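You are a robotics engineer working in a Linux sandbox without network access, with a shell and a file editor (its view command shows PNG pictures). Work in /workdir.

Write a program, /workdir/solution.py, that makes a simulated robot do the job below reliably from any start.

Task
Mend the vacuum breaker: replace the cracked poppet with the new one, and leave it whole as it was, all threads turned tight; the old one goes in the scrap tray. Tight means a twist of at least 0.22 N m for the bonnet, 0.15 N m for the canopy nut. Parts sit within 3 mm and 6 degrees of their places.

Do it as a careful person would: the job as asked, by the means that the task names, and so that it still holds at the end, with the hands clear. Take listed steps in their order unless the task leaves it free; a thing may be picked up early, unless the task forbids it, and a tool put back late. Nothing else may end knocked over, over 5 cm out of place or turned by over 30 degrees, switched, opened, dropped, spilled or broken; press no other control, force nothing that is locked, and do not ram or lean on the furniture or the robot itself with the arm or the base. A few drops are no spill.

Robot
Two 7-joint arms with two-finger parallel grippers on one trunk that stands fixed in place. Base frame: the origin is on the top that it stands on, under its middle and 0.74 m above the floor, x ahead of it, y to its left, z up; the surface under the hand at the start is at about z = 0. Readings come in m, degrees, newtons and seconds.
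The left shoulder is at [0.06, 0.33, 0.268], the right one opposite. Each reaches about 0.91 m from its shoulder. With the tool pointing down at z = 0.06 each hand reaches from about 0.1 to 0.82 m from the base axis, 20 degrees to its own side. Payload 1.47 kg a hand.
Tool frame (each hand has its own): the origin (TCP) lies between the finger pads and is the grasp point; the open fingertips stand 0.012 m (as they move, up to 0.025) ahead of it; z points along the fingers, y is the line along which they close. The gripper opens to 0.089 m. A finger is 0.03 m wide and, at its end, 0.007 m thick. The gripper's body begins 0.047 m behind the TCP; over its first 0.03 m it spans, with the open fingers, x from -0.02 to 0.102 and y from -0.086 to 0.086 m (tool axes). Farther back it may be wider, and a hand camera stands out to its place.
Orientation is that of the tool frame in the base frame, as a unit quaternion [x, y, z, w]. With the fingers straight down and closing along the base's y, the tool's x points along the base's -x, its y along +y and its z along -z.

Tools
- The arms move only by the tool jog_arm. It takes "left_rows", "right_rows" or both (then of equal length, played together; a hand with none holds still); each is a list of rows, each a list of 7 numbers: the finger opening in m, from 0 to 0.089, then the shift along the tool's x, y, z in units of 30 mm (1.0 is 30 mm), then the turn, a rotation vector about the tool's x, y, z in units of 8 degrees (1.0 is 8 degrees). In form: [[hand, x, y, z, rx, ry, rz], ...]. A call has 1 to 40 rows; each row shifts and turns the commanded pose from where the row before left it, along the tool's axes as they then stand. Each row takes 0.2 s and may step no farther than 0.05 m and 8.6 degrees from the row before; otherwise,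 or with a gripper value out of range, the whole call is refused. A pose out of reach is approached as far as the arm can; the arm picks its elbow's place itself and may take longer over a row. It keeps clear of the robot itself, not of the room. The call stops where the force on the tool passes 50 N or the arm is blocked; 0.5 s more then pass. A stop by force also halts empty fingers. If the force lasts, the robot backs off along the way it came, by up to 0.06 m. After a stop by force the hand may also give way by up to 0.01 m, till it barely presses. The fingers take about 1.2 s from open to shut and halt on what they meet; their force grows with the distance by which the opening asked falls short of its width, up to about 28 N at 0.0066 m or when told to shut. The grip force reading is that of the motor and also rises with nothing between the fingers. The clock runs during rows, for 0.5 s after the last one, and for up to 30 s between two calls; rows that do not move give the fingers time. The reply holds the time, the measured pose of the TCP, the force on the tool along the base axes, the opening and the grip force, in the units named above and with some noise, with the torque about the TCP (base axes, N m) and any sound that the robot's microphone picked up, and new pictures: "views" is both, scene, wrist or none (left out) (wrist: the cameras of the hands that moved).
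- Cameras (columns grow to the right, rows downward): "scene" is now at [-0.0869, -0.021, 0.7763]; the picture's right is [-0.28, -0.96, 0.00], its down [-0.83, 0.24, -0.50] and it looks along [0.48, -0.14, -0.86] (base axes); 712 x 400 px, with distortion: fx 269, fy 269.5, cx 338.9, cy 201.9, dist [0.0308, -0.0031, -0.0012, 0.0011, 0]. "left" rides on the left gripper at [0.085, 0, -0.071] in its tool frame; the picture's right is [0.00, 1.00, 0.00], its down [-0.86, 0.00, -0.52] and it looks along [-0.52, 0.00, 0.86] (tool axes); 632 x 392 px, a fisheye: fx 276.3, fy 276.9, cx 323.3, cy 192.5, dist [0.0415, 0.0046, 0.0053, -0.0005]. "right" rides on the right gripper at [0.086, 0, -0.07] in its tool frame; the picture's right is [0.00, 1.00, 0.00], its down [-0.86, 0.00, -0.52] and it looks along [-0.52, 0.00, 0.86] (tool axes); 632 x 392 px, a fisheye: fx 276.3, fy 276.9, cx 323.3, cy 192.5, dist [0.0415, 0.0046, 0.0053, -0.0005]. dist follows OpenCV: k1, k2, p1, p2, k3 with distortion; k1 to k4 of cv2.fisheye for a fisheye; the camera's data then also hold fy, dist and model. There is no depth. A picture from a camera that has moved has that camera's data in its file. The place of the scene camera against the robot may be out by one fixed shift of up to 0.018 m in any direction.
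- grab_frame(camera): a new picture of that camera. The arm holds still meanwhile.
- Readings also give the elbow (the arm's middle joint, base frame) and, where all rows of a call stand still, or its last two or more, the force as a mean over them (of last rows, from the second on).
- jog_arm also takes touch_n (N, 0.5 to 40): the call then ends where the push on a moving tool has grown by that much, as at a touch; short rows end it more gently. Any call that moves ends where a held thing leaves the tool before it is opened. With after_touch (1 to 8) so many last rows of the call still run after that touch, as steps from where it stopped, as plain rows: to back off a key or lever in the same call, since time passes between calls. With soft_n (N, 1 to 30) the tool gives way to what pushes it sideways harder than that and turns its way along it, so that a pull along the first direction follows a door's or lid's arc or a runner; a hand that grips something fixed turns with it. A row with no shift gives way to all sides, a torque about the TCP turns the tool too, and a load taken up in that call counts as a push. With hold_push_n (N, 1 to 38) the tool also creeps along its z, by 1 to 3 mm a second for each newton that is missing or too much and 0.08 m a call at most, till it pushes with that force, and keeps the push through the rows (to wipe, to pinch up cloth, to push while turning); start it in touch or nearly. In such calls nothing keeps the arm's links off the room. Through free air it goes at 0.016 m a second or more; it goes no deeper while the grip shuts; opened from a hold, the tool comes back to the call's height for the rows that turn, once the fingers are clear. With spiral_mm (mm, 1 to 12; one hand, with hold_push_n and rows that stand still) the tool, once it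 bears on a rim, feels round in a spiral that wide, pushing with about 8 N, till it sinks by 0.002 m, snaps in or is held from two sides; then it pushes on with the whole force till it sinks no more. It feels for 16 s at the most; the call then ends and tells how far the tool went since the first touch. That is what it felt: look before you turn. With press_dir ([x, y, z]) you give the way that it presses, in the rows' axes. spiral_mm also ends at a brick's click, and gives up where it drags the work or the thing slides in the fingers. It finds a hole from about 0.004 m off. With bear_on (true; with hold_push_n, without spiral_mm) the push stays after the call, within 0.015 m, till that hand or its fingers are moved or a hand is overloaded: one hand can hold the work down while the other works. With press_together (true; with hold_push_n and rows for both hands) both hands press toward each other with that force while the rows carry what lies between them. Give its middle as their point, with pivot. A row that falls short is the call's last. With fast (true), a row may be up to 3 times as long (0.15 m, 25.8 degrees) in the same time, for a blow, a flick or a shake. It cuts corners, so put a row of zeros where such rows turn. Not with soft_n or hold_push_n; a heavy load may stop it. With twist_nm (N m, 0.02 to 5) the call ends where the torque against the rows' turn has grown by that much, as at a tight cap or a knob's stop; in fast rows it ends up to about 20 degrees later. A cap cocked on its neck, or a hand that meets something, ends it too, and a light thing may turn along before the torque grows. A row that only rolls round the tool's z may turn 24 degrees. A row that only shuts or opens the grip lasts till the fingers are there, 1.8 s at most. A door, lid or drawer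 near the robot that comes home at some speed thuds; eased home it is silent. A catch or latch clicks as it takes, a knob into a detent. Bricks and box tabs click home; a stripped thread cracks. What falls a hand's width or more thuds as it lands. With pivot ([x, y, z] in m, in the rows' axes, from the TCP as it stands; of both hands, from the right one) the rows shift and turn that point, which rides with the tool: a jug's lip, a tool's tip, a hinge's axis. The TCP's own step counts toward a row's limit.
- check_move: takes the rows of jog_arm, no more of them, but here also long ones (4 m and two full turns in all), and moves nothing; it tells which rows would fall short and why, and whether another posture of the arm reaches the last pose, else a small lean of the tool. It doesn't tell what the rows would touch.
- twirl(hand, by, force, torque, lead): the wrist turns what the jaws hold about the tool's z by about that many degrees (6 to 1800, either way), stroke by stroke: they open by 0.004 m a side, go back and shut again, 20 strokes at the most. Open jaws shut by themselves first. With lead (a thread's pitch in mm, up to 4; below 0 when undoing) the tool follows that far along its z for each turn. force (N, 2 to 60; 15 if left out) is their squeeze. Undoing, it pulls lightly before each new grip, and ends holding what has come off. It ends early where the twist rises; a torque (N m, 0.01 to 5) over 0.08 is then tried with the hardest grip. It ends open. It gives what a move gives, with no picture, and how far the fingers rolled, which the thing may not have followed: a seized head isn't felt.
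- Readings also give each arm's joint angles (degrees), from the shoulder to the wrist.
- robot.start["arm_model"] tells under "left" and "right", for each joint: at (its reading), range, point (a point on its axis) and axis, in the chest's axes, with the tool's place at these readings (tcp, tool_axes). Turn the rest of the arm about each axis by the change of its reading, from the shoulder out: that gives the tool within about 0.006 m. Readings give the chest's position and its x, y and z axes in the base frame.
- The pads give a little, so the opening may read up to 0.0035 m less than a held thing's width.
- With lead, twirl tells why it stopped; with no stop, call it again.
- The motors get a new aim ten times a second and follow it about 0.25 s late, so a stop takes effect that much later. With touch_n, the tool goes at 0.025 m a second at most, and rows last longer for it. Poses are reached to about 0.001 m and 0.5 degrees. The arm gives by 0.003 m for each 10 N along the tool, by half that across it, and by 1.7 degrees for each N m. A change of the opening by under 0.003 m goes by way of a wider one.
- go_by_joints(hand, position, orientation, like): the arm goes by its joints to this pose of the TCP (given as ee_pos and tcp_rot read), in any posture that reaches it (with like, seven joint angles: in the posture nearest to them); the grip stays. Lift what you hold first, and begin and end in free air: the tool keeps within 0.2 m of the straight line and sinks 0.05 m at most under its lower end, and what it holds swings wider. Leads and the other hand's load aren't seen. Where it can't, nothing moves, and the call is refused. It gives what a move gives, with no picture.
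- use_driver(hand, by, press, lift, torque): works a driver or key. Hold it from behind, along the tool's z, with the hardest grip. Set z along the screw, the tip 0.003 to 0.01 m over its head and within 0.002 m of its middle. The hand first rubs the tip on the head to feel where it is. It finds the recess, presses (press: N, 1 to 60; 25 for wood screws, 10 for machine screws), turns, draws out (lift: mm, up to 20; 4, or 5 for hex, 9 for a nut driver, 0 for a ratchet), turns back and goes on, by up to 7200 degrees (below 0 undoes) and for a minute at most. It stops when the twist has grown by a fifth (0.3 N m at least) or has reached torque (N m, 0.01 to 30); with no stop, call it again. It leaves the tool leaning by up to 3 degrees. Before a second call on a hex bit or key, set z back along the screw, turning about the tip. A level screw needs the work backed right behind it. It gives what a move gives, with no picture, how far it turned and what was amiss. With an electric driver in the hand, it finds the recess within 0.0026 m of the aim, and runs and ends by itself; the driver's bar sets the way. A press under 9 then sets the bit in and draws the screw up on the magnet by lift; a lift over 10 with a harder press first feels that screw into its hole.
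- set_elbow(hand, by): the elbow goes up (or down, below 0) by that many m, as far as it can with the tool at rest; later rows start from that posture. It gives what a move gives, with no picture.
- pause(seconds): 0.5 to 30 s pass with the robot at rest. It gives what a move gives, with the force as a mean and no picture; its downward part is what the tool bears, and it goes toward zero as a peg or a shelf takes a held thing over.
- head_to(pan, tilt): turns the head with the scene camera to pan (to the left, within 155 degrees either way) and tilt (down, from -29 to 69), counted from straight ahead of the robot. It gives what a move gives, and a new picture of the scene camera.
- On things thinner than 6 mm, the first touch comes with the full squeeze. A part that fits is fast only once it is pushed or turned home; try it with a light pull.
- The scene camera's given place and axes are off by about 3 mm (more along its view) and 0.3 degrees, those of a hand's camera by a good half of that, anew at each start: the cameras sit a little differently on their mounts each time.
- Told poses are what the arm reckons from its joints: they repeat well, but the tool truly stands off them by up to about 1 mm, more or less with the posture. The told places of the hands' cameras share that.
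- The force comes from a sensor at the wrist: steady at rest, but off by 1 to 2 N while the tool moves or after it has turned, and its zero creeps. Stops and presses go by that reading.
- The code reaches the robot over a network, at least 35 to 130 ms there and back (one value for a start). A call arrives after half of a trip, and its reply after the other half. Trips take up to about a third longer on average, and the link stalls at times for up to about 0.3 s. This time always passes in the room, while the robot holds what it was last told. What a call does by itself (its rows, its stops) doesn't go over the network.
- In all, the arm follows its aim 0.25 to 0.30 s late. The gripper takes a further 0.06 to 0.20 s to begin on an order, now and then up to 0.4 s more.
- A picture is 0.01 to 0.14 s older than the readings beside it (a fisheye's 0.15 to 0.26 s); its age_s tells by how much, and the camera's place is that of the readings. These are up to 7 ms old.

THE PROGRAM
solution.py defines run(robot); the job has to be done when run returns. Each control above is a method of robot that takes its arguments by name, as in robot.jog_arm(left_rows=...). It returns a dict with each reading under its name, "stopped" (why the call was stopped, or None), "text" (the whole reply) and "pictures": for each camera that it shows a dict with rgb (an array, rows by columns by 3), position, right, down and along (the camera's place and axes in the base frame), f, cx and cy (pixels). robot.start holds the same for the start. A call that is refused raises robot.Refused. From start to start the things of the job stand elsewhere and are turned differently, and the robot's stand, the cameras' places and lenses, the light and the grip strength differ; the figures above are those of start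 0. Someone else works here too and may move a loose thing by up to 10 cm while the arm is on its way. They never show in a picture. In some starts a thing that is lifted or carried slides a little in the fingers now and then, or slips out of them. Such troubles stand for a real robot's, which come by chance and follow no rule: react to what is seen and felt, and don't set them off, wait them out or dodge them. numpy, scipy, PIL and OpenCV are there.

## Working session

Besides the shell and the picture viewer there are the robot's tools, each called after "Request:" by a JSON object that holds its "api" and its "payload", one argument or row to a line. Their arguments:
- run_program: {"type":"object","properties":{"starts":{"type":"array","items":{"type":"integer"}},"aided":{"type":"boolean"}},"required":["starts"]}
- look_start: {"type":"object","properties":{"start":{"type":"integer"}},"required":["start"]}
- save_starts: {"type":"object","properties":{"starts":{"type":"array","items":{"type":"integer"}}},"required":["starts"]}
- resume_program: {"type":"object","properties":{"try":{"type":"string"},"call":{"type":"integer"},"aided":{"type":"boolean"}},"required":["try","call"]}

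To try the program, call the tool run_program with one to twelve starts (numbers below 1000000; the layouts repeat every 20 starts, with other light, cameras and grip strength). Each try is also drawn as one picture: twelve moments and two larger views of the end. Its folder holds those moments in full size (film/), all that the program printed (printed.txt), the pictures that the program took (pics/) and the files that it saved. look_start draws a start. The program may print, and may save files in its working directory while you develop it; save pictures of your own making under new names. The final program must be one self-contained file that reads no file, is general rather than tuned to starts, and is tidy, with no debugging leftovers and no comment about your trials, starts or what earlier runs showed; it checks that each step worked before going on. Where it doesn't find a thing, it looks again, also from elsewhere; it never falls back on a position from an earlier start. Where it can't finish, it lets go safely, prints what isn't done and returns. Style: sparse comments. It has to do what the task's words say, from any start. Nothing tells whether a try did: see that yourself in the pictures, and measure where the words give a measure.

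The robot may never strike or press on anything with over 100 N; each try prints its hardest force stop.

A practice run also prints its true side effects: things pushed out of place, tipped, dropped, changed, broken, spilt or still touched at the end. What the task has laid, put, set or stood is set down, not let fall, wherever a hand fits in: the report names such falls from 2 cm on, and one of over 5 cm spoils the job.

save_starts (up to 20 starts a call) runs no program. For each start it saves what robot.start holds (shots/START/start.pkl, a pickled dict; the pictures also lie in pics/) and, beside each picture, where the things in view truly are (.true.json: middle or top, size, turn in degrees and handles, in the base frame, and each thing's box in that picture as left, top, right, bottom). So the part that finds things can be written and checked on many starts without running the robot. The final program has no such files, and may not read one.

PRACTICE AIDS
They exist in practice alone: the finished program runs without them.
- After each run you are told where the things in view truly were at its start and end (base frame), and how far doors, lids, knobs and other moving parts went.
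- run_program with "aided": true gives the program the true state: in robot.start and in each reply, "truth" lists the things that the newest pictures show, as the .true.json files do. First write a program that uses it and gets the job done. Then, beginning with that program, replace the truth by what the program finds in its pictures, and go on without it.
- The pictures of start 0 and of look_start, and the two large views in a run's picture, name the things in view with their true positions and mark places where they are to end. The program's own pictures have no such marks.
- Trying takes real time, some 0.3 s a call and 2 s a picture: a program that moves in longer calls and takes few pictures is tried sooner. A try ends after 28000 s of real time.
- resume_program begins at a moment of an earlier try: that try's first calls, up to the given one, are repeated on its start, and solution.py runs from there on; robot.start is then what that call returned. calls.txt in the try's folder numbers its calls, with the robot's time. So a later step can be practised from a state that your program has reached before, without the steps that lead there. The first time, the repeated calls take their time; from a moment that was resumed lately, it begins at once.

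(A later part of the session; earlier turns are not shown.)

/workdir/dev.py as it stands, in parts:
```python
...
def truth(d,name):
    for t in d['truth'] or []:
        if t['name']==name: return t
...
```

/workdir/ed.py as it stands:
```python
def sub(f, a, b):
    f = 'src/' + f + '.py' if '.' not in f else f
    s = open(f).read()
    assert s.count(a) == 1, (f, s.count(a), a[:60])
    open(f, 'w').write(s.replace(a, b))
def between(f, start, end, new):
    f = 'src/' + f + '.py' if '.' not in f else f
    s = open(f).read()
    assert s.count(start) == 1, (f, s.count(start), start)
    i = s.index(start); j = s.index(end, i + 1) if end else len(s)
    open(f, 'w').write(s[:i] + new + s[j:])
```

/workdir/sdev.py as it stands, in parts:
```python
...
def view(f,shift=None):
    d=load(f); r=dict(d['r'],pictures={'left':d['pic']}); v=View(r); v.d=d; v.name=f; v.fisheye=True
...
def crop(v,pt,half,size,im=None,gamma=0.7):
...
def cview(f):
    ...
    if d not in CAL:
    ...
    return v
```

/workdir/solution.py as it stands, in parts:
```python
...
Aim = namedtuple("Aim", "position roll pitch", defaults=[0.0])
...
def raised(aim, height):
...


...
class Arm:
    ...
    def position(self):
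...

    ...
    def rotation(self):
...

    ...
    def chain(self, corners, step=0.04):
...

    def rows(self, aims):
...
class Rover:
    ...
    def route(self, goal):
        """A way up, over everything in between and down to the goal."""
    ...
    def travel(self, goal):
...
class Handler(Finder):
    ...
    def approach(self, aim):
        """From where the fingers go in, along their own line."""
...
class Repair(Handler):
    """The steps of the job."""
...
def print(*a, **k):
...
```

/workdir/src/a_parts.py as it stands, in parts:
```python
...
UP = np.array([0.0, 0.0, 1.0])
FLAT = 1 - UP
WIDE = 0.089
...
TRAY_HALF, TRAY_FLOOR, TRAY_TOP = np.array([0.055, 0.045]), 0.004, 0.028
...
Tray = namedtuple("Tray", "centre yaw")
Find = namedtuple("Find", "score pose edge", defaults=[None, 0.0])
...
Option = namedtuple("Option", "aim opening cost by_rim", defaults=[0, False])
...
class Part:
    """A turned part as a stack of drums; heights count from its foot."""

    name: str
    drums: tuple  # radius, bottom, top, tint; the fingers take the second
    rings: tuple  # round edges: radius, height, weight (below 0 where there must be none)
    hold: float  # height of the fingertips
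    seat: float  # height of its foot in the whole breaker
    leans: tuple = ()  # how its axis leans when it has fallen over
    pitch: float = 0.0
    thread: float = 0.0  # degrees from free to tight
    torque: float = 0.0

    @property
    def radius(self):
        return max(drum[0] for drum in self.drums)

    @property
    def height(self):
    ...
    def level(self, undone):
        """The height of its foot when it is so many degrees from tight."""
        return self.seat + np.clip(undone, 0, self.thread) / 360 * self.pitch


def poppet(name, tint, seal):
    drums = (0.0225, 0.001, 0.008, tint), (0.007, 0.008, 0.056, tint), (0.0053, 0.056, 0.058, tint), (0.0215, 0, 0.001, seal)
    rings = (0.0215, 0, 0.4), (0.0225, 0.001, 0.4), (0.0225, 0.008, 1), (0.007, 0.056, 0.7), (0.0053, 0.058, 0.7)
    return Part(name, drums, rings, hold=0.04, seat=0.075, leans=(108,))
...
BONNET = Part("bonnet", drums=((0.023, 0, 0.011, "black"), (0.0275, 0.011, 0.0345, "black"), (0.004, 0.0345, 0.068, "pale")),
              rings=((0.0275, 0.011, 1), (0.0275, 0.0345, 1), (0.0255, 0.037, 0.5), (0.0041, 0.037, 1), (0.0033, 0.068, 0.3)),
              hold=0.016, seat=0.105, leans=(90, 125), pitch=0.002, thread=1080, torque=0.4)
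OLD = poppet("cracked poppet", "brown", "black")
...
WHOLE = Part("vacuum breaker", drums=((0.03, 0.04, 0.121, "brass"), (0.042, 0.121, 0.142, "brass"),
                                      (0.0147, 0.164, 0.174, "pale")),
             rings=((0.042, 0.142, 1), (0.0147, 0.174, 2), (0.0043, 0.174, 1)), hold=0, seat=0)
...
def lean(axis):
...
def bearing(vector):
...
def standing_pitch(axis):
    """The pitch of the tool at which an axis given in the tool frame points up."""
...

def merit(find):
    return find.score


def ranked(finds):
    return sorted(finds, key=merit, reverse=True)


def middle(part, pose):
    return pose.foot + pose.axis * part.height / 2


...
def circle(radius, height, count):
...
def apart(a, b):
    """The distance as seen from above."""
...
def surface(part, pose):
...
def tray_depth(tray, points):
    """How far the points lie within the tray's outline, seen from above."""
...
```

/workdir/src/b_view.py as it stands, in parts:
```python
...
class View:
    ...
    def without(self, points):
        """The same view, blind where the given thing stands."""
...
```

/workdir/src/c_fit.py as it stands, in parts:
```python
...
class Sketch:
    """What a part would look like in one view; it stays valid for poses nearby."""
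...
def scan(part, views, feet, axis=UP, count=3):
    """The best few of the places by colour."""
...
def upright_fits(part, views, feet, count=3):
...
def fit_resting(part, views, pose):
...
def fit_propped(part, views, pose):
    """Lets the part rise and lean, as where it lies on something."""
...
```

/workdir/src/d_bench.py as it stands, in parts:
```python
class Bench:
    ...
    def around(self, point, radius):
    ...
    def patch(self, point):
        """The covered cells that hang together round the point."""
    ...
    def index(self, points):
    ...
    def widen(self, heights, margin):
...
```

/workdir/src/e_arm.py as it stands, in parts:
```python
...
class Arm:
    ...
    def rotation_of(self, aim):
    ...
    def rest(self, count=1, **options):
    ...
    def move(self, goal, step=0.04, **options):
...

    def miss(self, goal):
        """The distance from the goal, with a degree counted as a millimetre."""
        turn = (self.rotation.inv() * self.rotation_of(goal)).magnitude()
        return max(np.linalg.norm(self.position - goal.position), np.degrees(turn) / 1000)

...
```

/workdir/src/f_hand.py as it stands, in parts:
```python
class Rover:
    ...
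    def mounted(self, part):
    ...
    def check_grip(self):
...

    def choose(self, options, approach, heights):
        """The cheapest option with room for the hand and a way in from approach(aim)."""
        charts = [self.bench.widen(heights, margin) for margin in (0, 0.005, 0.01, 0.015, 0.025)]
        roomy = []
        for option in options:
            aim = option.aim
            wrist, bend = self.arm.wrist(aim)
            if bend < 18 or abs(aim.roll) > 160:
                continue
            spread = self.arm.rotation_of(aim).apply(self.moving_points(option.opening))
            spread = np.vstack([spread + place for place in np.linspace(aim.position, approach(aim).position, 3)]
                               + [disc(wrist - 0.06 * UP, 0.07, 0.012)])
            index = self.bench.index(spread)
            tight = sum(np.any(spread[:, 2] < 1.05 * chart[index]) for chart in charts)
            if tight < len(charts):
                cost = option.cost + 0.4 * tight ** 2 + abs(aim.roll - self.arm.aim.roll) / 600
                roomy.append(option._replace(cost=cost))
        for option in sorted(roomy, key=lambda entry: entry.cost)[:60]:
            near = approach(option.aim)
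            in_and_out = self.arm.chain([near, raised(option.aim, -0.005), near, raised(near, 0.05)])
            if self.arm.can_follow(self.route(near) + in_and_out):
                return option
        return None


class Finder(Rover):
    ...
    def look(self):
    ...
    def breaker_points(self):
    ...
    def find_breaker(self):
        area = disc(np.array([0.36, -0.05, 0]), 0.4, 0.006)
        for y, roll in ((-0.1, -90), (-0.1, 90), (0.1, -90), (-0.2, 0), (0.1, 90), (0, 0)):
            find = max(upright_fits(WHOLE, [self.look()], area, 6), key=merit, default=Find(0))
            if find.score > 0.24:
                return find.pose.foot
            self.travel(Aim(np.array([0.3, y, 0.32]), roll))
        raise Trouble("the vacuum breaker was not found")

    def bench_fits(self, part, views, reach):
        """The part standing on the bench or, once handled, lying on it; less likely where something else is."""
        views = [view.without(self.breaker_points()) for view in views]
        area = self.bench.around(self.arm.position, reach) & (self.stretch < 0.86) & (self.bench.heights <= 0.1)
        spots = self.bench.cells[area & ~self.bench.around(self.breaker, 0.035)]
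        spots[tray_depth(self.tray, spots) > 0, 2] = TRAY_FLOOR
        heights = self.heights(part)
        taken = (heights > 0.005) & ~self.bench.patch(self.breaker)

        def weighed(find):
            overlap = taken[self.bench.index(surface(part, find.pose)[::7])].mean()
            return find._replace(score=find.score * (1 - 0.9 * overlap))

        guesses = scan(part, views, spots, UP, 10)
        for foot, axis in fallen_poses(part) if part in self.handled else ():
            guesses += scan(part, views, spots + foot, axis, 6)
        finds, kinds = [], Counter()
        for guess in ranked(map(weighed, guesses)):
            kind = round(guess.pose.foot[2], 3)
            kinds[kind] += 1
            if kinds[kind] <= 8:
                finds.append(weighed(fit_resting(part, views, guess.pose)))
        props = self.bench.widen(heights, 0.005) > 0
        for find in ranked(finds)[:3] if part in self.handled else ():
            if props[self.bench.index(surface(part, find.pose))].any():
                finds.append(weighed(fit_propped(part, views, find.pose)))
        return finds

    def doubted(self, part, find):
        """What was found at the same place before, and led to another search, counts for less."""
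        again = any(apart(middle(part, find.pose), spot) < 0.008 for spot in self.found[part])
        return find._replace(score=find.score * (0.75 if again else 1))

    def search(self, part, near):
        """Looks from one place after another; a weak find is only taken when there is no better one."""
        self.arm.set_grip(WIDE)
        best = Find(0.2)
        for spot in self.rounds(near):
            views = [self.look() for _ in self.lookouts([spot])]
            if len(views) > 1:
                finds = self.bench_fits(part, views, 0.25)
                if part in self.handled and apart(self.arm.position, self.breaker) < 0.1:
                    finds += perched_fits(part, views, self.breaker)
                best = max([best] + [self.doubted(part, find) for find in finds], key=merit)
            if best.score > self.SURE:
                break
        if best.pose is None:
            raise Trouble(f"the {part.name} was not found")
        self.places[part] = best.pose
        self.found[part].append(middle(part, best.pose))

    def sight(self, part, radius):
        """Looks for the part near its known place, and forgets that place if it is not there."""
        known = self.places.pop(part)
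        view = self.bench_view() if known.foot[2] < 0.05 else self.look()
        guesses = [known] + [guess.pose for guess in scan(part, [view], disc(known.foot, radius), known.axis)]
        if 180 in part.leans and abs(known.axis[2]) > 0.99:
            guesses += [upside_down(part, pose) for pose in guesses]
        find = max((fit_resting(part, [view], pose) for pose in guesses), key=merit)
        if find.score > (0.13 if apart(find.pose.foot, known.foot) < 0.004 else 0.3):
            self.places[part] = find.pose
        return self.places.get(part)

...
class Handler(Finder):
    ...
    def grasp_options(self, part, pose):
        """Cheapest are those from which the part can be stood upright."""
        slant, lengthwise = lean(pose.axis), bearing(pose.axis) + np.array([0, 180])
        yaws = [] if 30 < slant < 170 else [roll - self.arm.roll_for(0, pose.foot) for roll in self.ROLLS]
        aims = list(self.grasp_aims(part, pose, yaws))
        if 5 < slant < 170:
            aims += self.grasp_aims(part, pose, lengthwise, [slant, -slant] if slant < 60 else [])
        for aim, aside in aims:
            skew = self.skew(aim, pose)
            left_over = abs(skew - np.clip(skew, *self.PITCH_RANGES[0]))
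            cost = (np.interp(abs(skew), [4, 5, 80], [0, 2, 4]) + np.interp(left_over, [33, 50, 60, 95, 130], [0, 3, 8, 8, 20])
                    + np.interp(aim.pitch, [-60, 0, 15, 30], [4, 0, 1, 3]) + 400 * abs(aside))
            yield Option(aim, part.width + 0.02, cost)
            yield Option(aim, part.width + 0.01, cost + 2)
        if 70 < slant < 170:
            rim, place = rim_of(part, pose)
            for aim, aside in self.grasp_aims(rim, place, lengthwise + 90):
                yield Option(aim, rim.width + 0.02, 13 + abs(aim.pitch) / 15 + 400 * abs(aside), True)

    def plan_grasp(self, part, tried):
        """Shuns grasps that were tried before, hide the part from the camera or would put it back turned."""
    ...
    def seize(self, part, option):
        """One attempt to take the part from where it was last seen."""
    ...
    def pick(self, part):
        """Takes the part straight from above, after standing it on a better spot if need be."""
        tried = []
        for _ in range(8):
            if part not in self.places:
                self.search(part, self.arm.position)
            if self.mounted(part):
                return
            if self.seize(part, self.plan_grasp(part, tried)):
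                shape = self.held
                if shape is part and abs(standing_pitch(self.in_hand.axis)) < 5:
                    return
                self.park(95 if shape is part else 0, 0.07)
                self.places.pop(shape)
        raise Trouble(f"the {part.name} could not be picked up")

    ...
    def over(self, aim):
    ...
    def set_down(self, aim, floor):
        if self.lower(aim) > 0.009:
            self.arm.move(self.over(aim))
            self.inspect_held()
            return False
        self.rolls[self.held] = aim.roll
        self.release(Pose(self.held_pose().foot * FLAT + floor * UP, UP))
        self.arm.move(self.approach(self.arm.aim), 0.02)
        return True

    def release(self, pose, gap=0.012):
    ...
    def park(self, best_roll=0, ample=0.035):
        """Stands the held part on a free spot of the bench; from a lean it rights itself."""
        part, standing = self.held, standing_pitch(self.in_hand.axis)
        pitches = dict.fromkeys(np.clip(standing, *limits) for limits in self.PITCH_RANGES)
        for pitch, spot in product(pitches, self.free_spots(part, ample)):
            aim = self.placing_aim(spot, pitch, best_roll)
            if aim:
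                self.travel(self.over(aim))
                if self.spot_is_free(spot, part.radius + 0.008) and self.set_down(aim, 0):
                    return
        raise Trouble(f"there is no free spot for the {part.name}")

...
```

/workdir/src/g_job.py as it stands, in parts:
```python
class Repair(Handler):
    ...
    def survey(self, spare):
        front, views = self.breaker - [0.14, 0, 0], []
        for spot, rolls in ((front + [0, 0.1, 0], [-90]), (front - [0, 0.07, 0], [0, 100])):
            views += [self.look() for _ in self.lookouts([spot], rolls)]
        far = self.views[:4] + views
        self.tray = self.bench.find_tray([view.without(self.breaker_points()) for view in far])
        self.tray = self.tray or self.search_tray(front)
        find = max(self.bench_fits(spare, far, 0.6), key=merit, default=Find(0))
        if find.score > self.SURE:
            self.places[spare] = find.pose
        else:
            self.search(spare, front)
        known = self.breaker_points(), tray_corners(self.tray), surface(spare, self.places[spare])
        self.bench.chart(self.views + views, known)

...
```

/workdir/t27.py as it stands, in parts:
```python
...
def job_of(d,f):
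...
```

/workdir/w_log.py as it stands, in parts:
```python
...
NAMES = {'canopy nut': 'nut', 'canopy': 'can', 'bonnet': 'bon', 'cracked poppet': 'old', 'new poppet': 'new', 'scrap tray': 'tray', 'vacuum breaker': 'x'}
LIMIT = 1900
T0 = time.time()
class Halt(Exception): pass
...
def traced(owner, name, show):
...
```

```bash
cd /workdir && for s in 39 34; do grep -E 'travel \[' runs/027_start$s/log.txt | sed -E 's/^([0-9]+) [0-9.]+ (\S+) \S*\.([a-z_]+)\.travel \[([^]]*)\] q7 (\[[^]]*\]) E (\[[^]]*\]).*/\1 \2 \3 [\4] \5/; s/(\.[0-9][0-9])[0-9]+/\1/g; s/, /,/g' | awk '{k=$3 $4; if(k!=p) print; p=k}' | awk 'NR%2==1{printf "%-75s",$0; next}{print}'; echo; echo; done; grep -h ' check ' runs/027_start*/log.txt runs/025*/log.txt | grep -o '(row [0-9]*: [^;]*;' | sed 's/(row [0-9]*: //' | sort | uniq -c
```

```text
3 x circle_breaker [0.36,-0.07,0.26] [39,6,14,104,-2,70,-134]              12 x circle_breaker [0.36,-0.07,0.21] [47,8,7,110,-1,62,121]
19 new lookouts [0.23,0.02,0.22] [38,-24,21,140,10,63,-98]                 22 new lookouts [0.22,-0.14,0.22] [35,9,37,110,-6,64,4]
25 new lookouts [0.23,-0.14,0.21] [42,8,30,110,-5,64,104]                  28 nut grip_mounted [0.36,-0.07,0.22] [26,9,29,109,-5,64,-16]
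84 160.0 nut park.travel [0.33,0.03,0.11] q7 [36,-2,11,139,1,43,135] E [0.08,0.29,0.56] F [0.23,-0.18,-0.9] Tz 0.0 o 0.02  nut:[0.33,0.03,0.09],33,0  92 can grip_mounted [0.36,-0.07,0.21] [38,8,16,110,-3,62,2]
97 189.1 can park.travel [0.11,-0.15,0.13] q7 [53,11,31,121,-7,50,5] E [0.09,0.23,0.54] F [-0.33,-0.07,-1.63] Tz 0.01 o 0.02  can:[0.11,-0.15,0.10],-121,0  105 bon grip_mounted [0.36,-0.07,0.21] [27,9,27,109,-4,63,-147]
126 267.2 bon park.travel [0.30,-0.23,0.12] q7 [48,37,25,86,-17,61,-20] E [0.18,0.15,0.47] F [0.17,-0.02,0.23] Tz 0.0 o 0.0  bon:[0.39,-0.34,0.02],17,90 STOP stopped in row 37 (left hand): the held thing left the tool; the commanded pose is now the measured one 133 bon lookouts [0.30,-0.23,0.22] [37,36,42,78,-24,76,-107]
144 bon seize [0.36,-0.32,0.11] [64,48,-1,69,11,50,142]                    154 bon lookouts [0.31,-0.24,0.21] [66,31,0,76,1,72,120]
157 bon lookouts [0.31,-0.24,0.22] [53,34,20,74,-11,74,6]                  164 bon seize [0.34,-0.33,0.11] [45,54,39,70,-46,57,-131]
174 bon lookouts [0.30,-0.25,0.21] [40,39,42,72,-26,78,-107]               177 bon lookouts [0.30,-0.24,0.21] [52,34,22,73,-13,75,7]
180 bon lookouts [0.30,-0.25,0.21] [66,33,2,73,-1,74,120]                  183 bon lookouts [0.23,-0.12,0.21] [66,3,4,115,0,62,120]
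193 bon seize [0.35,-0.32,0.11] [67,46,-3,74,8,46,-16]                     201 bon park [0.06,0.13,0.12] [96,-10,-50,156,28,80,-156]
209 bon lookouts [0.14,0.12,0.22] [73,-53,-5,159,-4,74,-116]               212 bon lookouts [0.14,0.12,0.21] [41,-56,20,158,17,77,-18]
219 bon seize [-0.00,0.13,0.10] [75,-60,41,174,38,64,-31]                  227 bon park [0.07,0.12,0.15] [70,-59,16,171,15,68,-13]
235 bon lookouts [0.12,0.14,0.22] [28,-72,30,160,28,89,87]                 238 bon lookouts [0.12,0.14,0.21] [63,-61,6,162,6,79,-6]
241 bon lookouts [0.12,0.14,0.22] [97,-65,-20,161,-18,83,-100]             245 bon seize [0.05,0.12,0.11] [106,-50,-1,176,-19,57,-72]
253 bon park [0.07,0.13,0.12] [124,-36,-81,156,6,74,-133]                  261 bon lookouts [0.15,0.12,0.21] [87,-55,-17,158,-15,76,-104]
264 bon lookouts [0.15,0.12,0.22] [56,-53,8,158,7,74,-7]                   271 bon seize [0.01,0.12,0.11] [67,-59,42,173,40,65,60]
279 bon park [0.07,0.14,0.12] [83,-6,-12,147,11,84,12]                     287 bon lookouts [0.15,0.10,0.22] [51,-50,13,157,10,73,110]
297 bon seize [0.07,0.13,0.11] [88,-37,-8,168,1,62,24]                     301 bon lookouts [0.12,0.14,0.22] [54,-63,13,162,11,80,108]
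304 bon lookouts [0.12,0.14,0.21] [89,-63,-14,162,-12,80,14]               311 bon seize [0.06,0.15,0.10] [130,-83,-50,177,-49,85,-106]
319 bon park [0.07,0.13,0.12] [128,-97,-93,152,-38,92,-85]                 330 bon lookouts [0.18,0.12,0.22] [126,-77,-45,152,-44,97,-71]
340 bon seize [0.09,0.13,0.12] [120,-71,-44,173,-43,76,-44]                341 bon seize [0.08,0.13,0.11] [126,-74,-50,174,-49,77,-67]
344 bon seize [0.14,0.13,0.11] [117,-73,-55,171,-53,78,-64]                352 836.5 bon park.travel [0.30,-0.23,0.12] q7 [95,40,-38,87,26,63,-45] E [0.07,0.10,0.46] F [0.43,-0.61,-1.16] Tz -0.06 o 0.05  bon:[0.30,-0.23,0.12],-93,0  
360 old grip_mounted [0.36,-0.07,0.17] [105,18,-58,113,18,58,-13]          365 861.4 old scrap.travel [0.24,-0.10,0.15] q7 [121,10,-56,123,10,52,-7] E [0.05,0.24,0.55] F [0.09,-0.4,-0.61] Tz 0.0 o 0.01   
375 new seize [0.21,-0.24,0.11] [106,38,-39,92,26,59,-16]                  382 888.7 new insert.travel [0.36,-0.07,0.19] q7 [106,16,-58,110,15,62,-11] E [0.07,0.21,0.54] F [0.12,0.57,-0.22] Tz -0.01 o 0.01  new:[0.37,-0.07,0.16],-110,1  
394 bon seize [0.30,-0.23,0.10] [97,43,-42,86,31,62,-48]                   401 923.5 bon insert.travel [0.37,-0.07,0.17] q7 [111,23,-65,113,24,59,-17] E [0.05,0.18,0.53] F [-0.3,0.3,-0.7] Tz -0.02 o 0.05  bon:[0.37,-0.07,0.16],-44,0  
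441 can seize [0.11,-0.15,0.10] [100,12,-17,123,5,45,-4]                   448 1013.2 can insert.travel [0.36,-0.07,0.24] q7 [87,8,-36,106,5,67,-4] E [0.09,0.24,0.55] F [0.33,-0.1,-1.74] Tz -0.02 o 0.02  can:[0.36,-0.07,0.21],-92,0  
460 nut seize [0.33,0.03,0.10] [69,-1,-22,140,-1,42,136]                   461 nut seize [0.33,0.03,0.11] [69,-1,-22,140,-1,42,136]
468 1055.6 nut insert.travel [0.36,-0.07,0.22] q7 [75,8,-24,109,4,63,-3] E [0.10,0.24,0.55] F [-0.16,-0.31,-0.53] Tz -0.02 o 0.02  nut:[0.37,-0.07,0.2],-107,0  525 old lookouts [0.24,-0.09,0.21] [49,0,17,119,0,62,-120]
531 1180.8 - leave.travel [0.25,-0.09,0.28] q7 [48,-2,17,111,1,71,-121] E [0.07,0.29,0.56] F [-0.02,-0.25,-0.16] Tz 0.0 o 0.04   

3 x circle_breaker [0.41,-0.07,0.25] [42,12,7,96,-1,71,-134]               12 x circle_breaker [0.41,-0.07,0.20] [60,14,-13,103,4,64,118]
19 new lookouts [0.27,0.02,0.22] [43,-18,10,136,4,61,-93]                  22 new lookouts [0.28,-0.14,0.22] [46,11,21,105,-4,64,3]
25 new lookouts [0.28,-0.14,0.21] [53,11,14,105,-3,64,102]                 28 nut grip_mounted [0.41,-0.07,0.22] [34,14,16,101,-4,66,-17]
94 187.4 nut park.travel [0.37,0.03,0.11] q7 [39,3,4,134,0,44,120] E [0.11,0.28,0.55] F [0.32,-0.11,-0.12] Tz 0.0 o 0.0  nut:[0.33,0.01,0.00],41,180 tray:[0.27,-0.02,0.01],-89,0  ['heard: thud']100 nut lookouts [0.37,0.03,0.22] [38,-6,4,125,1,61,120]
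110 nut seize [0.34,0.01,0.11] [48,2,0,136,0,42,-121]                      118 nut park [0.14,-0.15,0.11] [55,57,20,63,15,110,-144]
126 nut lookouts [0.19,-0.19,0.21] [66,14,10,102,-2,65,-118]               136 nut seize [0.17,-0.18,0.11] [54,53,20,65,11,100,-142]
137 nut seize [0.17,-0.18,0.10] [54,54,20,66,11,99,-142]                   145 nut park [0.22,-0.17,0.12] [64,65,0,38,17,120,24]
161 nut lookouts [0.23,-0.18,0.10] [62,78,9,18,12,128,28]                  166 nut lookouts [0.23,-0.14,0.21] [64,8,6,109,-1,63,121]
176 nut seize [0.20,-0.15,0.10] [51,18,23,117,-9,48,-145]                  184 nut park [0.18,-0.14,0.11] [48,57,24,66,14,109,-142]
192 nut lookouts [0.23,-0.17,0.21] [48,14,26,102,-7,66,-115]               195 nut lookouts [0.23,-0.17,0.22] [57,13,16,102,-4,65,3]
202 nut seize [0.17,-0.14,0.11] [49,13,28,123,-9,45,-128]                  214 nut lookouts [0.17,-0.14,0.22] [48,4,29,114,-2,63,-118]
224 nut seize [0.19,-0.16,0.11] [37,18,29,122,31,44,72]                    232 nut park [0.15,-0.15,0.12] [28,20,54,120,-22,50,-87]
233 nut park [0.14,-0.15,0.11] [39,67,52,64,-6,109,-129]                   241 nut lookouts [0.19,-0.18,0.22] [37,17,44,102,-13,66,-111]
251 nut seize [0.12,-0.13,0.11] [38,14,46,125,-14,46,-124]                 259 nut park [0.18,-0.14,0.11] [39,61,40,66,3,108,-135]
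267 nut lookouts [0.23,-0.17,0.22] [40,15,35,102,-9,66,-113]               277 nut seize [0.17,-0.14,0.11] [38,15,39,123,-13,46,-126]
285 587.5 nut park.travel [0.37,0.03,0.11] q7 [31,3,13,134,-1,44,114] E [0.11,0.28,0.55] F [0.3,-0.3,-0.6] Tz 0.08 o 0.02  nut:[0.37,0.03,0.09],-65,1  294 can grip_mounted [0.41,-0.07,0.21] [30,15,21,101,-6,65,4]
299 617.9 can park.travel [0.22,-0.16,0.13] q7 [43,17,31,113,-11,53,8] E [0.13,0.22,0.53] F [-0.12,-0.21,-2.0] Tz -0.02 o 0.02  can:[0.22,-0.16,0.10],63,0  307 bon grip_mounted [0.41,-0.07,0.21] [10,18,43,101,-13,66,-141]
318 671.4 bon park.travel [0.25,-0.26,0.12] q7 [50,38,29,86,-20,61,12] E [0.17,0.14,0.47] F [0.18,-0.13,-0.48] Tz 0.02 o 0.05  bon:[0.25,-0.26,0.12],155,0  326 old grip_mounted [0.41,-0.07,0.17] [28,17,23,105,-8,59,5]
331 698.0 old scrap.travel [0.28,-0.02,0.15] q7 [30,-5,28,135,3,50,-2] E [0.06,0.29,0.56] F [-0.15,0.0,-0.21] Tz 0.0 o 0.01  old:[0.28,-0.02,0.11],-97,0  341 new seize [0.32,-0.19,0.11] [37,33,32,97,-20,56,-32]
348 727.0 new insert.travel [0.42,-0.07,0.19] q7 [28,16,22,103,-7,62,4] E [0.16,0.25,0.53] F [0.12,0.11,-0.22] Tz 0.02 o 0.01  new:[0.42,-0.07,0.16],-179,0  360 bon seize [0.25,-0.26,0.10] [56,38,21,86,-15,59,8]
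367 763.8 bon insert.travel [0.42,-0.07,0.17] q7 [35,17,15,106,-5,58,4] E [0.16,0.24,0.53] F [0.2,-0.1,-0.5] Tz 0.01 o 0.05  bon:[0.42,-0.07,0.16],179,0  411 can seize [0.22,-0.16,0.10] [46,19,27,115,-11,48,8]
418 876.7 can insert.travel [0.41,-0.07,0.24] q7 [32,14,18,98,-5,69,4] E [0.15,0.25,0.54] F [0.31,0.0,-1.8] Tz 0.01 o 0.02  can:[0.42,-0.07,0.21],86,0  430 nut seize [0.37,0.03,0.10] [23,4,19,134,-2,42,121]
442 nut lookouts [0.37,0.03,0.22] [23,-6,19,125,2,61,118]                  445 nut lookouts [0.37,0.03,0.21] [29,-6,13,125,2,61,-1]
452 nut seize [0.38,0.03,0.11] [29,4,14,134,-1,43,121]                     459 965.2 nut insert.travel [0.41,-0.07,0.22] q7 [28,15,22,101,-6,66,4] E [0.15,0.25,0.53] F [0.1,0.08,-0.57] Tz -0.01 o 0.02  nut:[0.42,-0.07,0.2],177,0  
522 old lookouts [0.27,-0.02,0.21] [18,-12,39,128,8,61,-126]               528 1098.2 - leave.travel [0.27,-0.02,0.27] q7 [18,-15,36,121,9,72,-127] E [0.01,0.31,0.56] F [-0.14,0.41,0.27] Tz 0.01 o 0.04   


      2 joint 1 at its end (1 is at the shoulder);
     14 the arm is stretched;
    110 the arm would meet the other arm;
      6 the arm would meet the robot's body;
```

```bash
cd /workdir && awk '$1>=288 && $1<=300' runs/026_start39/calls.txt | tr '\n' ';'; (cat src/*.py; cat <<'E'
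def run(robot):
    r = robot.jog_arm(left_rows=[[0.06,0,0,0,0,0,0]])
    print('arm_model' in robot.start, r['left_joint angles'], r['left_elbow'], r['left_ee_pos'])
    job = Repair(robot); arm = job.arm; arm.reading = r; arm.ordered = arm.position, arm.rotation; arm.grip = 0.06
    job.breaker = np.array([0.37,-0.073,0])
    def test():
        for roll in (0, -90, 90):
            aim = Aim(np.array([0.115,-0.15,0.05]), roll); near = job.approach(aim)
            aims = job.route(near) + arm.chain([near, raised(aim, -0.005), near, raised(near, 0.05)])
            sparse = aims[::-1][::len(aims) // 40 + 1][::-1]
            print(roll, len(sparse), robot.check_move(left_rows=arm.rows(sparse))['text'][:330])
    test()
    job.travel(Aim(np.array([0.3,-0.05,0.3]), 0))
    q = arm.reading['left_joint angles']; print(q, arm.reading['time_s'])
    like = [q[0] + q[2], q[1], 0, q[3], 0, q[5], q[6]]
    arm.reading = robot.go_by_joints(hand='left', position=arm.position.tolist(), orientation=arm.rotation.as_quat().tolist(), like=like)
    print(arm.reading['left_joint angles'], arm.reading['time_s'], arm.position, arm.reading['stopped']); arm.ordered = arm.position, arm.rotation
    test()
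E
) > solution.py
```

```text
288 608.7 s jog_arm;289 609.5 s jog_arm;290 611.5 s jog_arm;291 612.4 s jog_arm;292 612.8 s check_move;293 612.9 s check_move;294 613.0 s check_move;295 613.1 s check_move;296 613.1 s check_move;297 613.2 s check_move;298 613.3 s check_move;299 613.4 s check_move;300 613.5 s check_move;
```

Request:
{"api": "resume_program", "payload": {
  "try": "026_start39",
  "call": 291
}}

```text
start 39: the program ran to its end; ended at 620 s after 9 calls; force stops 0; side effects: none; picture: runs/028_start39/film.png
truly, at the start (base frame, m): new poppet middle [0.215, -0.247, 0.029], turned -132.0 degrees; canopy middle [0.37, -0.073, 0.14], turned -90.0 degrees; bonnet middle [0.37, -0.073, 0.139], turned -90.0 degrees; canopy nut middle [0.37, -0.073, 0.167], turned -90.0 degrees; scrap top [0.251, -0.097, 0.004], turned -36.0 degrees; faucet handle middle [0.375, 0.092, 0.017], turned -90.0 degrees; spout cap middle [0.45, 0.162, 0.01], turned -90.0 degrees; leaflet middle [0.569, -0.245, 0.133], turned -95.0 degrees; blue cartridge middle [0.295, 0.092, 0.025], turned -90.0 degrees; red button middle [0.375, 0.167, 0.008], turned -90.0 degrees; bonnet nut middle [0.295, 0.167, 0.011], turned -90.0 degrees; scrap tray middle [0.251, -0.097, 0.014], turned -36.0 degrees; handle flange middle [0.215, 0.092, 0.019], turned -90.0 degrees
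truly, at the end (base frame, m): canopy middle [0.115, -0.15, 0.019], turned -122.0 degrees; bonnet middle [0.37, -0.073, 0.139], turned 140.0 degrees; canopy nut middle [0.335, 0.03, 0.008], turned 27.0 degrees; cracked poppet middle [0.25, -0.1, 0.033], turned -104.0 degrees; scrap top [0.251, -0.097, 0.004], turned -36.0 degrees; scrap tray middle [0.251, -0.097, 0.014], turned -36.0 degrees; blue cartridge middle [0.295, 0.092, 0.025], turned -90.0 degrees; faucet handle middle [0.375, 0.092, 0.017], turned -90.0 degrees; handle flange middle [0.215, 0.092, 0.019], turned -90.0 degrees; bonnet nut middle [0.295, 0.167, 0.011], turned -90.0 degrees; red button middle [0.375, 0.167, 0.008], turned -90.0 degrees; seat seal middle [0.215, 0.167, 0.005], turned -90.0 degrees; spout cap middle [0.45, 0.162, 0.01], turned -90.0 degrees; leaflet middle [0.569, -0.245, 0.133], turned -95.0 degrees
True [165.3, -63.8, -78.9, 104.1, -61.7, 93.3, -65.4] [0.323, 0.3461, 0.4068] [0.3699, -0.0735, 0.2168]
0 20 left hand would fall short: row 9, 10, 11, 12, 13, 15, 16 (row 9: joint 1 at its end (1 is at the shoulder); short by 0.018 m and 5.0 degrees; another posture of the arm reaches the last pose)
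-90 18 left hand would fall short: row 8, 9, 10, 11, 13, 14 (row 8: joint 1 at its end (1 is at the shoulder); short by 0.028 m and 2.0 degrees; another posture of the arm reaches the last pose)
90 32 left hand would fall short: row 16, 17, 18, 19, 20, 21, 22, 23, 24, 27, 28 (row 16: joint 1 at its end (1 is at the shoulder); short by 0.006 m and 3.0 degrees; another posture of the arm reaches the last pose)
[152.6, -40.9, -71.1, 108.8, -38.7, 87.8, 31.5] 617.7
[82.6, -6.6, -23.2, 111.8, -3.3, 74.1, 3.3] 619.8 [ 0.2992 -0.0498  0.2997] None
0 18 every row is in reach
-90 25 every row is in reach
90 18 every row is in reach
```

```bash
cd /workdir && ls runs/027_start39/*bon*search*.png | sed 's/.*\///; s/_.*//' | tr '\n' ' '; grep -E 'placing_aim.*[0-9]\)\) |set_down.release' runs/027_start39/log.txt | sed -E 's/ q7.* o / /; s/^([0-9]+) [0-9.]+ (\S+) \S+/\1 \2/' | cut -c1-120 | sed -n 5,16p; cat > t29.py <<'E'
from t27 import *
import sys
def views_of(d,tag):
    """search triples"""
    fs=sorted(glob.glob(f'runs/{d}/v*_{tag}_*search.png'),key=lambda f:int(re.search(r'v(\d+)_',f)[1]))
    out=[]
    for f in fs:
        v=cview(f)
        if out and apart(out[-1][-1].p,v.p)<0.005 and len(out[-1])<3: out[-1].append(v)
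        else: out.append([v])
    return out
def draw(v,part,pose,centre,size=200,half=0.06):
    im,pr=crop(v,centre,half,size)
    if pose is not None:
        s=Sketch(part,pose,v)
        for p in pr(pose.foot+s.edges): cv2.circle(im,tuple(np.int32(p)),0,(255,0,0),-1)
    return im
if __name__=='__main__':
    d='027_start39'; rows=[]
    for vs in views_of(d,'bon'):
        t=[truth(v.d,'bonnet') for v in vs]; t=[x for x in t if x]
        if not t: continue
        c=np.array(t[0]['centre'])
        rows.append(np.vstack([draw(v,BONNET,None,c,170) for v in (vs*3)[:3]]))
    Image.fromarray(np.hstack(rows[:9])).save('m.png')
E
python3 t29.py
```

```text
v134 v137 v140 v155 v158 v161 v175 v178 v181 v184 v187 v190 v210 v213 v216 v236 v239 v242 v262 v265 v268 v288 v291 v294 v302 v305 v308 v331 v334 v337    # placing_aim (array([ 0.305, -0.235,  0.   ]), 0, (-30, 0)) cpu 0.1
   # placing_aim (array([0.08 , 0.135, 0.   ]), -58, (-101, -58)) cpu 0.1
205 bon [0.0658, 0.1368, 0.0382] 0.0672  bon:[-0.004, 0.139, 0.023],-100,126  
   # placing_aim (array([0.075, 0.13 , 0.   ]), 0, (0, 0)) cpu 0.1
231 bon [0.0747, 0.1282, 0.0676] 0.0492  bon:[0.072, 0.126, 0.022],-72,126  
   # placing_aim (array([0.08 , 0.135, 0.   ]), -58, (-103, -58)) cpu 0.0
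257 bon [0.0712, 0.1359, 0.039] 0.0667  bon:[0.009, 0.126, 0.023],-38,126  
   # placing_aim (array([0.08 , 0.135, 0.   ]), 47, (32, 47)) cpu 0.1
283 bon [0.0715, 0.1452, 0.0379] 0.0672  bon:[0.056, 0.164, 0.028],-144,90  
   # placing_aim (array([0.08 , 0.135, 0.   ]), -58, (-104, -58)) cpu 0.0
323 bon [0.0766, 0.1354, 0.0373] 0.0672  bon:[0.081, 0.137, 0.034],-173,0  
   # placing_aim (array([ 0.305, -0.235,  0.   ]), 0, (-30, 0)) cpu 0.1
```

View /workdir/m.png

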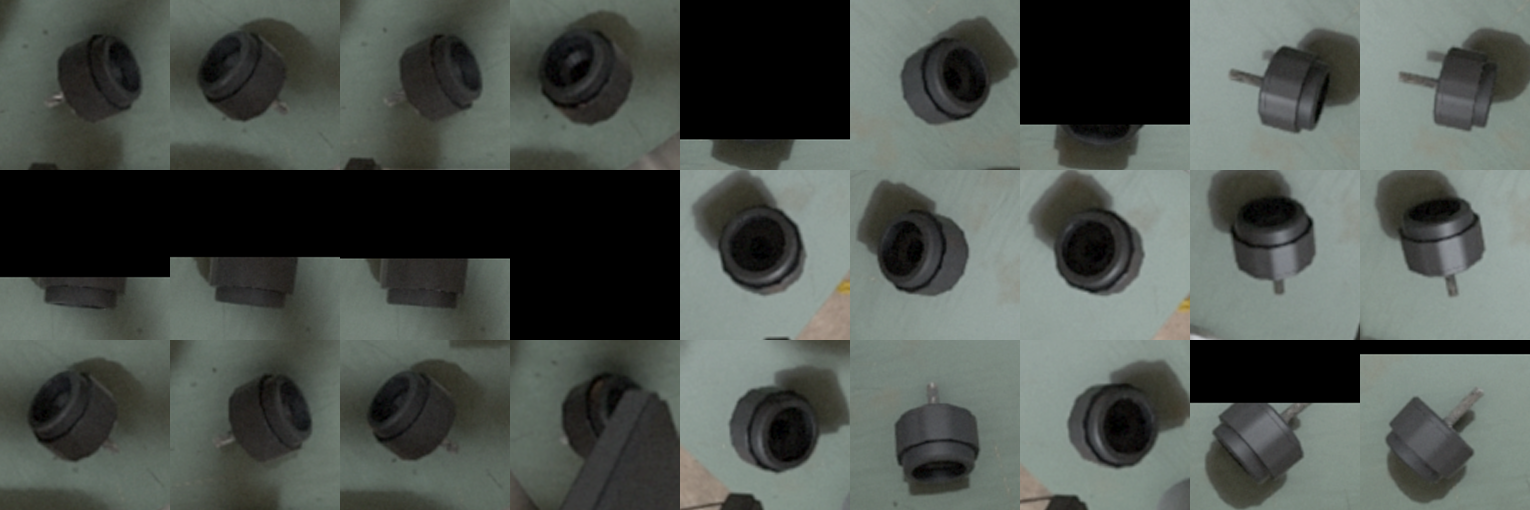

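```bash
cd /workdir && f(){ sed -E 's/ E \[.* o / o /; s/ F \[.* o / o /; s/(can|bon|new|tray|old):\[[^]]*\],[-0-9]*,[0-9]*//g; s/work_c\.//; s/left hand would fall short: //' | cut -c1-${1:-200}; }; grep -B12 -A12 -m1 'was not found' runs/025_start13/log.txt | f 230 | awk '/check/{n++; if(n>2) next} !/check/{n=0} {print}'; grep -A7 -m2 'placing_aim.*-58)' runs/025_start13/log.txt | f 170; echo; grep -B5 -A8 -m1 'arm fell short' runs/027_start34/log.txt | f 230
```

```text
143    check row 1, 2 (row 1: the arm would meet the other arm; short by 0.033 m and 0.0 degrees; another posture of the arm reaches the last pose)
144    check row 1, 2 (row 1: the arm would meet the other arm; short by 0.033 m and 0.0 degrees; another posture of the arm reaches the last pose)
   ! Trying again: the canopy nut was not found.
155 271.9 nut withdraw.move [0.1269, -0.0157, 0.0527] q7 -5.0 o 0.0884   
156    check row 1 (row 1: the arm would meet the other arm; short by 0.08 m and 0.0 degrees; no clear posture reaches the last pose from here; it does with the tool turned by [-6.0, -9.0, -11.0] degrees about the base axes)
157 274.2 nut withdraw.move [0.156, -0.0118, 0.0802] q7 -27.6 o 0.0884   
159 278.2 nut pick.search.lookouts.travel [0.19, -0.0102, 0.2204] q7 -126.7 o 0.0884   
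160 279.0 nut pick.search.look.rest [0.19, -0.0102, 0.2203] q7 -126.6 o 0.0884   
162 283.8 nut pick.search.lookouts.travel [0.1901, -0.0103, 0.2202] q7 -15.1 o 0.0884   
163 284.6 nut pick.search.look.rest [0.19, -0.0104, 0.2201] q7 -15.1 o 0.0884   
165 289.3 nut pick.search.lookouts.travel [0.1897, -0.0102, 0.2203] q7 89.5 o 0.0884   
166 290.1 nut pick.search.look.rest [0.1897, -0.0101, 0.2202] q7 89.5 o 0.0884   
   # bench_fits canopy nut mid [0.1505 0.0253 0.0075] lean 180 err [-0.5  0.3 -0.5] tilt 180 s0.60 c0.00 e0.63 (0.60 c0.80 e0.63 [0.151 0.025 0.015] l180) cpu 5.3
   # plan_grasp (array([0.1493, 0.023 , 0.0309]), -45, 30, 0.049, np.float64(15.3), False) cpu 0.2
168 297.4 nut pick.seize.set_grip.rest [0.1897, -0.0101, 0.2202] q7 89.5 o 0.0496   
   # placing_aim (array([0.25 , 0.005, 0.   ]), -58, (107, -58)) cpu 0.0
177 324.2 nut pick.park.travel [0.2396, -0.0051, 0.1126] q7 123.7 o 0.0288  nut:[0.256, 0.01, 0.106],-47,99  
178 325.8 nut pick.park.travel [0.239, -0.0053, 0.1111] q7 132.9 o 0.0288  nut:[0.256, 0.011, 0.108],-46,92  
179 326.6 nut pick.park.spot_is_free.bench_view.look.rest [0.239, -0.0053, 0.1111] q7 132.9 o 0.0288   
   # spot_is_free (np.True_, array([0.25 , 0.005, 0.   ])) cpu 0.2
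180 331.7 nut pick.park.set_down.lower [0.2398, -0.0055, 0.0307] q7 141.4 o 0.0288  nut:[0.256, 0.011, 0.027],-45,92 STOP stopped in row 21 (left hand): the force on the 
181 332.5 nut pick.park.set_down.lower.rest [0.2397, -0.0055, 0.0307] q7 141.4 o 0.0288   
   # lower 3.9 cpu 0.0

156    check row 2 (row 2: the arm is stretched; short by 0.01 m and 0.0 degrees; another posture of the arm reaches the last pose)
157    check row 2 (row 2: the arm is stretched; short by 0.01 m and 0.0 degrees; another posture of the arm reaches the last pose)
158    check row 2 (row 2: the arm is stretched; short by 0.01 m and 0.0 degrees; another posture of the arm reaches the last pose)
159    check row 2 (row 2: the arm is stretched; short by 0.01 m and 0.0 degrees; another posture of the arm reaches the last pose)
161 313.4 nut pick.search.lookouts.travel [0.2346, -0.1811, 0.1076] q7 [62, 78, 9, 18, 12, 128, 28] o 0.0888   
   ! Trying again: the arm fell short.
162 314.3 nut withdraw.move [0.2355, -0.1808, 0.1089] q7 [61, 77, 8, 18, 12, 127, 28] o 0.0888   
163    check row 1 (row 1: the arm is stretched; short by 0.06 m and 0.0 degrees; no clear posture reaches the last pose from here; it does with the tool turned by [-20.0, -22.0, 0.0] degrees about the base axes)
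164 316.7 nut withdraw.move [0.2382, -0.1435, 0.1216] q7 [56, 24, 12, 102, 2, 68, 26] o 0.0888   
166 320.9 nut pick.search.lookouts.travel [0.2398, -0.1453, 0.2198] q7 [64, 8, 6, 109, -1, 63, 121] o 0.0888   
167 321.8 nut pick.search.look.rest [0.2396, -0.1454, 0.2198] q7 [64, 8, 6, 109, -1, 63, 121] o 0.0888   
169 326.5 nut pick.search.lookouts.travel [0.2396, -0.1452, 0.2195] q7 [56, 8, 15, 109, -2, 63, 2] o 0.0888   
170 327.4 nut pick.search.look.rest [0.2397, -0.1453, 0.2195] q7 [56, 8, 15, 109, -2, 63, 2] o 0.0888   
172 332.2 nut pick.search.lookouts.travel [0.2394, -0.1457, 0.2194] q7 [52, 8, 19, 109, -3, 63, -118] o 0.0888   
```

```bash
cd /workdir && python3 - <<'E'
from ed import *
# parts
sub('a_parts','''    leans: tuple = ()  # how its axis leans when it has fallen over
''','''    leans: tuple = ()  # how its axis leans when it has fallen over
    rights: float = 60.0  # the lean up to which it rights itself
''')
sub('a_parts','''        return self.seat + np.clip(undone, 0, self.thread) / 360 * self.pitch
''','''        return self.seat + np.clip(undone, 0, self.thread) / 360 * self.pitch

    def safe_lean(self, least):
        """The smallest lean from the given one on at which it can be let go without tumbling."""
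        return least if least <= self.rights else next((angle for angle in self.leans if angle > least - 5), least)
''')
sub('a_parts','''              rings=((0.0275, 0.011, 1), (0.0275, 0.0345, 1), (0.0255, 0.037, 0.5), (0.0041, 0.037, 1), (0.0033, 0.068, 0.3)),
              hold=0.016, seat=0.105, leans=(90, 125), pitch''','''              rings=((0.0165, 0, 1), (0.023, 0.001, 0.5), (0.0275, 0.011, 1), (0.0275, 0.0345, 1),
                     (0.0255, 0.037, 0.5), (0.0041, 0.037, 1), (0.0033, 0.068, 0.3)),
              hold=0.016, seat=0.105, leans=(90, 125), rights=44, pitch''')
# arm
sub('e_arm','''    def miss(self, goal):''','''    def reset_posture(self):
        like = [float(-bearing(self.position - self.shoulder)), 0, 0, 100, 0, 75, float(self.aim.roll)]
        self.reading = self.robot.go_by_joints(hand="left", position=self.position.tolist(), like=like,
                                               orientation=self.rotation_of(self.aim).as_quat().tolist())
        self.rest()
        self.ordered = self.position, self.rotation

    def miss(self, goal):''')
sub('f_hand','''    def choose(self, options, approach, heights):''','''    def unwind(self):
        """Work near the shoulder winds up the joints; they are set back high above the breaker."""
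        if abs(self.arm.reading["left_joint angles"][2]) > 45:
            self.travel(Aim(self.breaker + 0.33 * UP, np.clip(self.arm.aim.roll, -90, 90)))
            self.arm.reset_posture()
            self.check_grip()

    def choose(self, options, approach, heights):''')
between('f_hand','    def bench_fits(','    def doubted(','''    def bench_fits(self, part, views, reach, count=8):
        """The part standing on the bench or, once handled, lying on it; less likely where something else is."""
        views = [view.without(self.breaker_points()) for view in views]
        area = self.bench.around(self.arm.position, reach) & (self.stretch < 0.86) & (self.bench.heights <= 0.1)
        spots = self.bench.cells[area & ~self.bench.around(self.breaker, 0.035)]
        spots[tray_depth(self.tray, spots) > 0, 2] = TRAY_FLOOR
        heights = self.heights(part)
        taken = (heights > 0.005) & ~self.bench.patch(self.breaker)

        def weighed(find):
            overlap = taken[self.bench.index(surface(part, find.pose)[::7])].mean()
            return find._replace(score=find.score * (1 - 0.9 * overlap))

        guesses = scan(part, views, spots, UP, 10)
        for foot, axis in fallen_poses(part) if part in self.handled else ():
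            guesses += scan(part, views, spots + foot, axis, 6)
        finds, kinds = [], Counter()
        for guess in ranked(map(weighed, guesses)):
            kind = round(guess.pose.foot[2], 3)
            kinds[kind] += 1
            if kinds[kind] <= count:
                finds.append(weighed(fit_resting(part, views, guess.pose)))
        props = self.bench.widen(heights, 0.005) > 0
        for find in ranked(finds)[:3] if part in self.handled else ():
            if props[self.bench.index(surface(part, find.pose))].any():
                finds.append(weighed(fit_propped(part, views, find.pose)))
        return finds

    def examine(self, part, find):
        """Close views from three sides tell how a part has come to lie."""
        spot, views = middle(part, find.pose) * FLAT + (self.OVER_PARTS + 0.05) * UP, []
        for rolls in np.array_split(self.ROLLS[::1 if self.arm.aim.roll < 0 else -1], 3):
            options = [Option(Aim(spot, roll), WIDE, abs(roll - rolls.mean()) / 100) for roll in rolls]
            option = self.choose(options, lambda aim: aim, self.heights())
            if option:
                self.travel(option.aim)
                views.append(self.look())
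        return best_of(self.bench_fits(part, views, 0.03, 18)) if len(views) > 1 else find

''')
sub('f_hand','''                best = max([best] + [self.doubted(part, find) for find in finds], key=merit)
''','''                find = best_of(self.doubted(part, find) for find in finds)
                if part in self.handled and find.score > 0.15 and find.pose.foot[2] < 0.06:
                    find = self.doubted(part, self.examine(part, find))
                best = best_of([best, find])
''')
sub('a_parts','''def merit(find):
    return find.score


def ranked(finds):
    return sorted(finds, key=merit, reverse=True)
''','''def ranked(finds):
    return sorted(finds, key=lambda find: -find.score)


def best_of(finds):
    return next(iter(ranked(finds)), Find(0))
''')
sub('f_hand','max(upright_fits(WHOLE, [self.look()], area, 6), key=merit, default=Find(0))','best_of(upright_fits(WHOLE, [self.look()], area, 6))')
sub('f_hand','max((fit_resting(part, [view], pose) for pose in guesses), key=merit)','best_of(fit_resting(part, [view], pose) for pose in guesses)')
sub('g_job','max(self.bench_fits(spare, far, 0.6), key=merit, default=Find(0))','best_of(self.bench_fits(spare, far, 0.6))')
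sub('f_hand','''            left_over = abs(skew - np.clip(skew, *self.PITCH_RANGES[0]))
            cost = (np.interp(abs(skew), [4, 5, 80], [0, 2, 4]) + np.interp(left_over, [33, 50, 60, 95, 130], [0, 3, 8, 8, 20])
                    + np.interp(aim.pitch, [-60, 0, 15, 30], [4, 0, 1, 3]) + 400 * abs(aside))
''','''            left_over = part.safe_lean(abs(skew - np.clip(skew, *self.PITCH_RANGES[0])))
            cost = (np.interp(abs(skew), [4, 5, 80], [0, 2, 4]) + np.interp(left_over, [33, 90, 130], [0, 8, 20])
                    + np.interp(aim.pitch, [-60, 0, 15, 30], [4, 0, 1, 3]) + 400 * abs(aside))
''')
sub('f_hand','''                self.search(part, self.arm.position)
            if self.mounted(part):
                return
            if self.seize(part, self.plan_grasp(part, tried)):
                shape = self.held
''','''                self.search(part, self.arm.position)
            self.unwind()
            if self.mounted(part):
                return
            if self.seize(part, self.plan_grasp(part, tried)):
                self.unwind()
                shape = self.held
''')
sub('f_hand','''        self.arm.move(self.approach(self.arm.aim), 0.02)
        return True
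''','''        self.arm.move(self.over(aim), 0.02)
        return True
''')
sub('f_hand','''        """Stands the held part on a free spot of the bench; from a lean it rights itself."""
        part, standing = self.held, standing_pitch(self.in_hand.axis)
        pitches = dict.fromkeys(np.clip(standing, *limits) for limits in self.PITCH_RANGES)
''','''        """Sets the held part on a free spot of the bench, as near to upright as the hand can tip it."""
        part, standing = self.held, standing_pitch(self.in_hand.axis)
        leans = [part.safe_lean(abs(standing - np.clip(standing, *limits))) for limits in self.PITCH_RANGES]
        pitches = dict.fromkeys(standing - np.copysign(angle, standing) for angle in leans)
''')
sub('w_log.py',"LIMIT = 1900","LIMIT = 1900\ndef merit(f): return f.score")
E
cat >> w_log.py <<'E'
traced(Arm, 'reset_posture', lambda o, s: s.reading['left_joint angles'])
E
grep -n merit src/*.py; cat > t30.py <<'E'
from t29 import *
d='027_start39'; rows=[]
for vs in views_of(d,'bon'):
    t=[truth(v.d,'bonnet') for v in vs]; t=[x for x in t if x]
    if not t: continue
    c=np.array(t[0]['centre']); j=job_of(d,vs[-1].name+'.png'); j.handled={BONNET}; j.tray=Tray(np.array([0.251,-0.097,0]),-36)
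    t0=time.time(); fs=ranked(j.bench_fits(BONNET,vs,0.25)); f=fs[0]
    seen={}
    for g in fs: seen.setdefault(round(lean(g.pose.axis)),round(g.score,2))
    print(t[0]['tilt'],((middle(BONNET,f.pose)-c)*1e3).round(1),seen,round(time.time()-t0))
    rows.append(np.vstack([draw(v,BONNET,f.pose,c,170,0.05) for v in (vs[0],vs[2])]))
Image.fromarray(np.hstack(rows[:9])).save('m.png')
E
python3 t30.py | sed 's/np.float64//g'
```

```text
90 [-3.4  9.7  6. ] {0: (0.36), 90: (0.34), 125: (0.28)} 16
90 [-0.7 -0.3 -0.5] {90: (0.32), 0: (0.31), 125: (0.28)} 17
90 [-1.2 -0.1 -0.5] {90: (0.33), 0: (0.32), 125: (0.25)} 16
90 [ 0.6  5.3 -5.2] {125: (0.48), 90: (0.42), 0: (0.22)} 14
126 [-1.4  0.  -0.2] {125: (0.63), 90: (0.43), 0: (0.34)} 16
125 [0.5 0.1 0.8] {125: (0.58), 0: (0.41), 90: (0.25)} 17
126 [ 0.1  0.4 -0.2] {125: (0.61), 0: (0.43), 90: (0.4)} 17
90 [ 0.3 -0.7 -0.5] {90: (0.41), 0: (0.36), 125: (0.3)} 17
90 [-0.3 -0.6 -0.5] {90: (0.33), 125: (0.24), 0: (0.19)} 17
0 [-0.2  0.3  0. ] {0: (0.37), 125: (0.21), 90: (0.19)} 17
```

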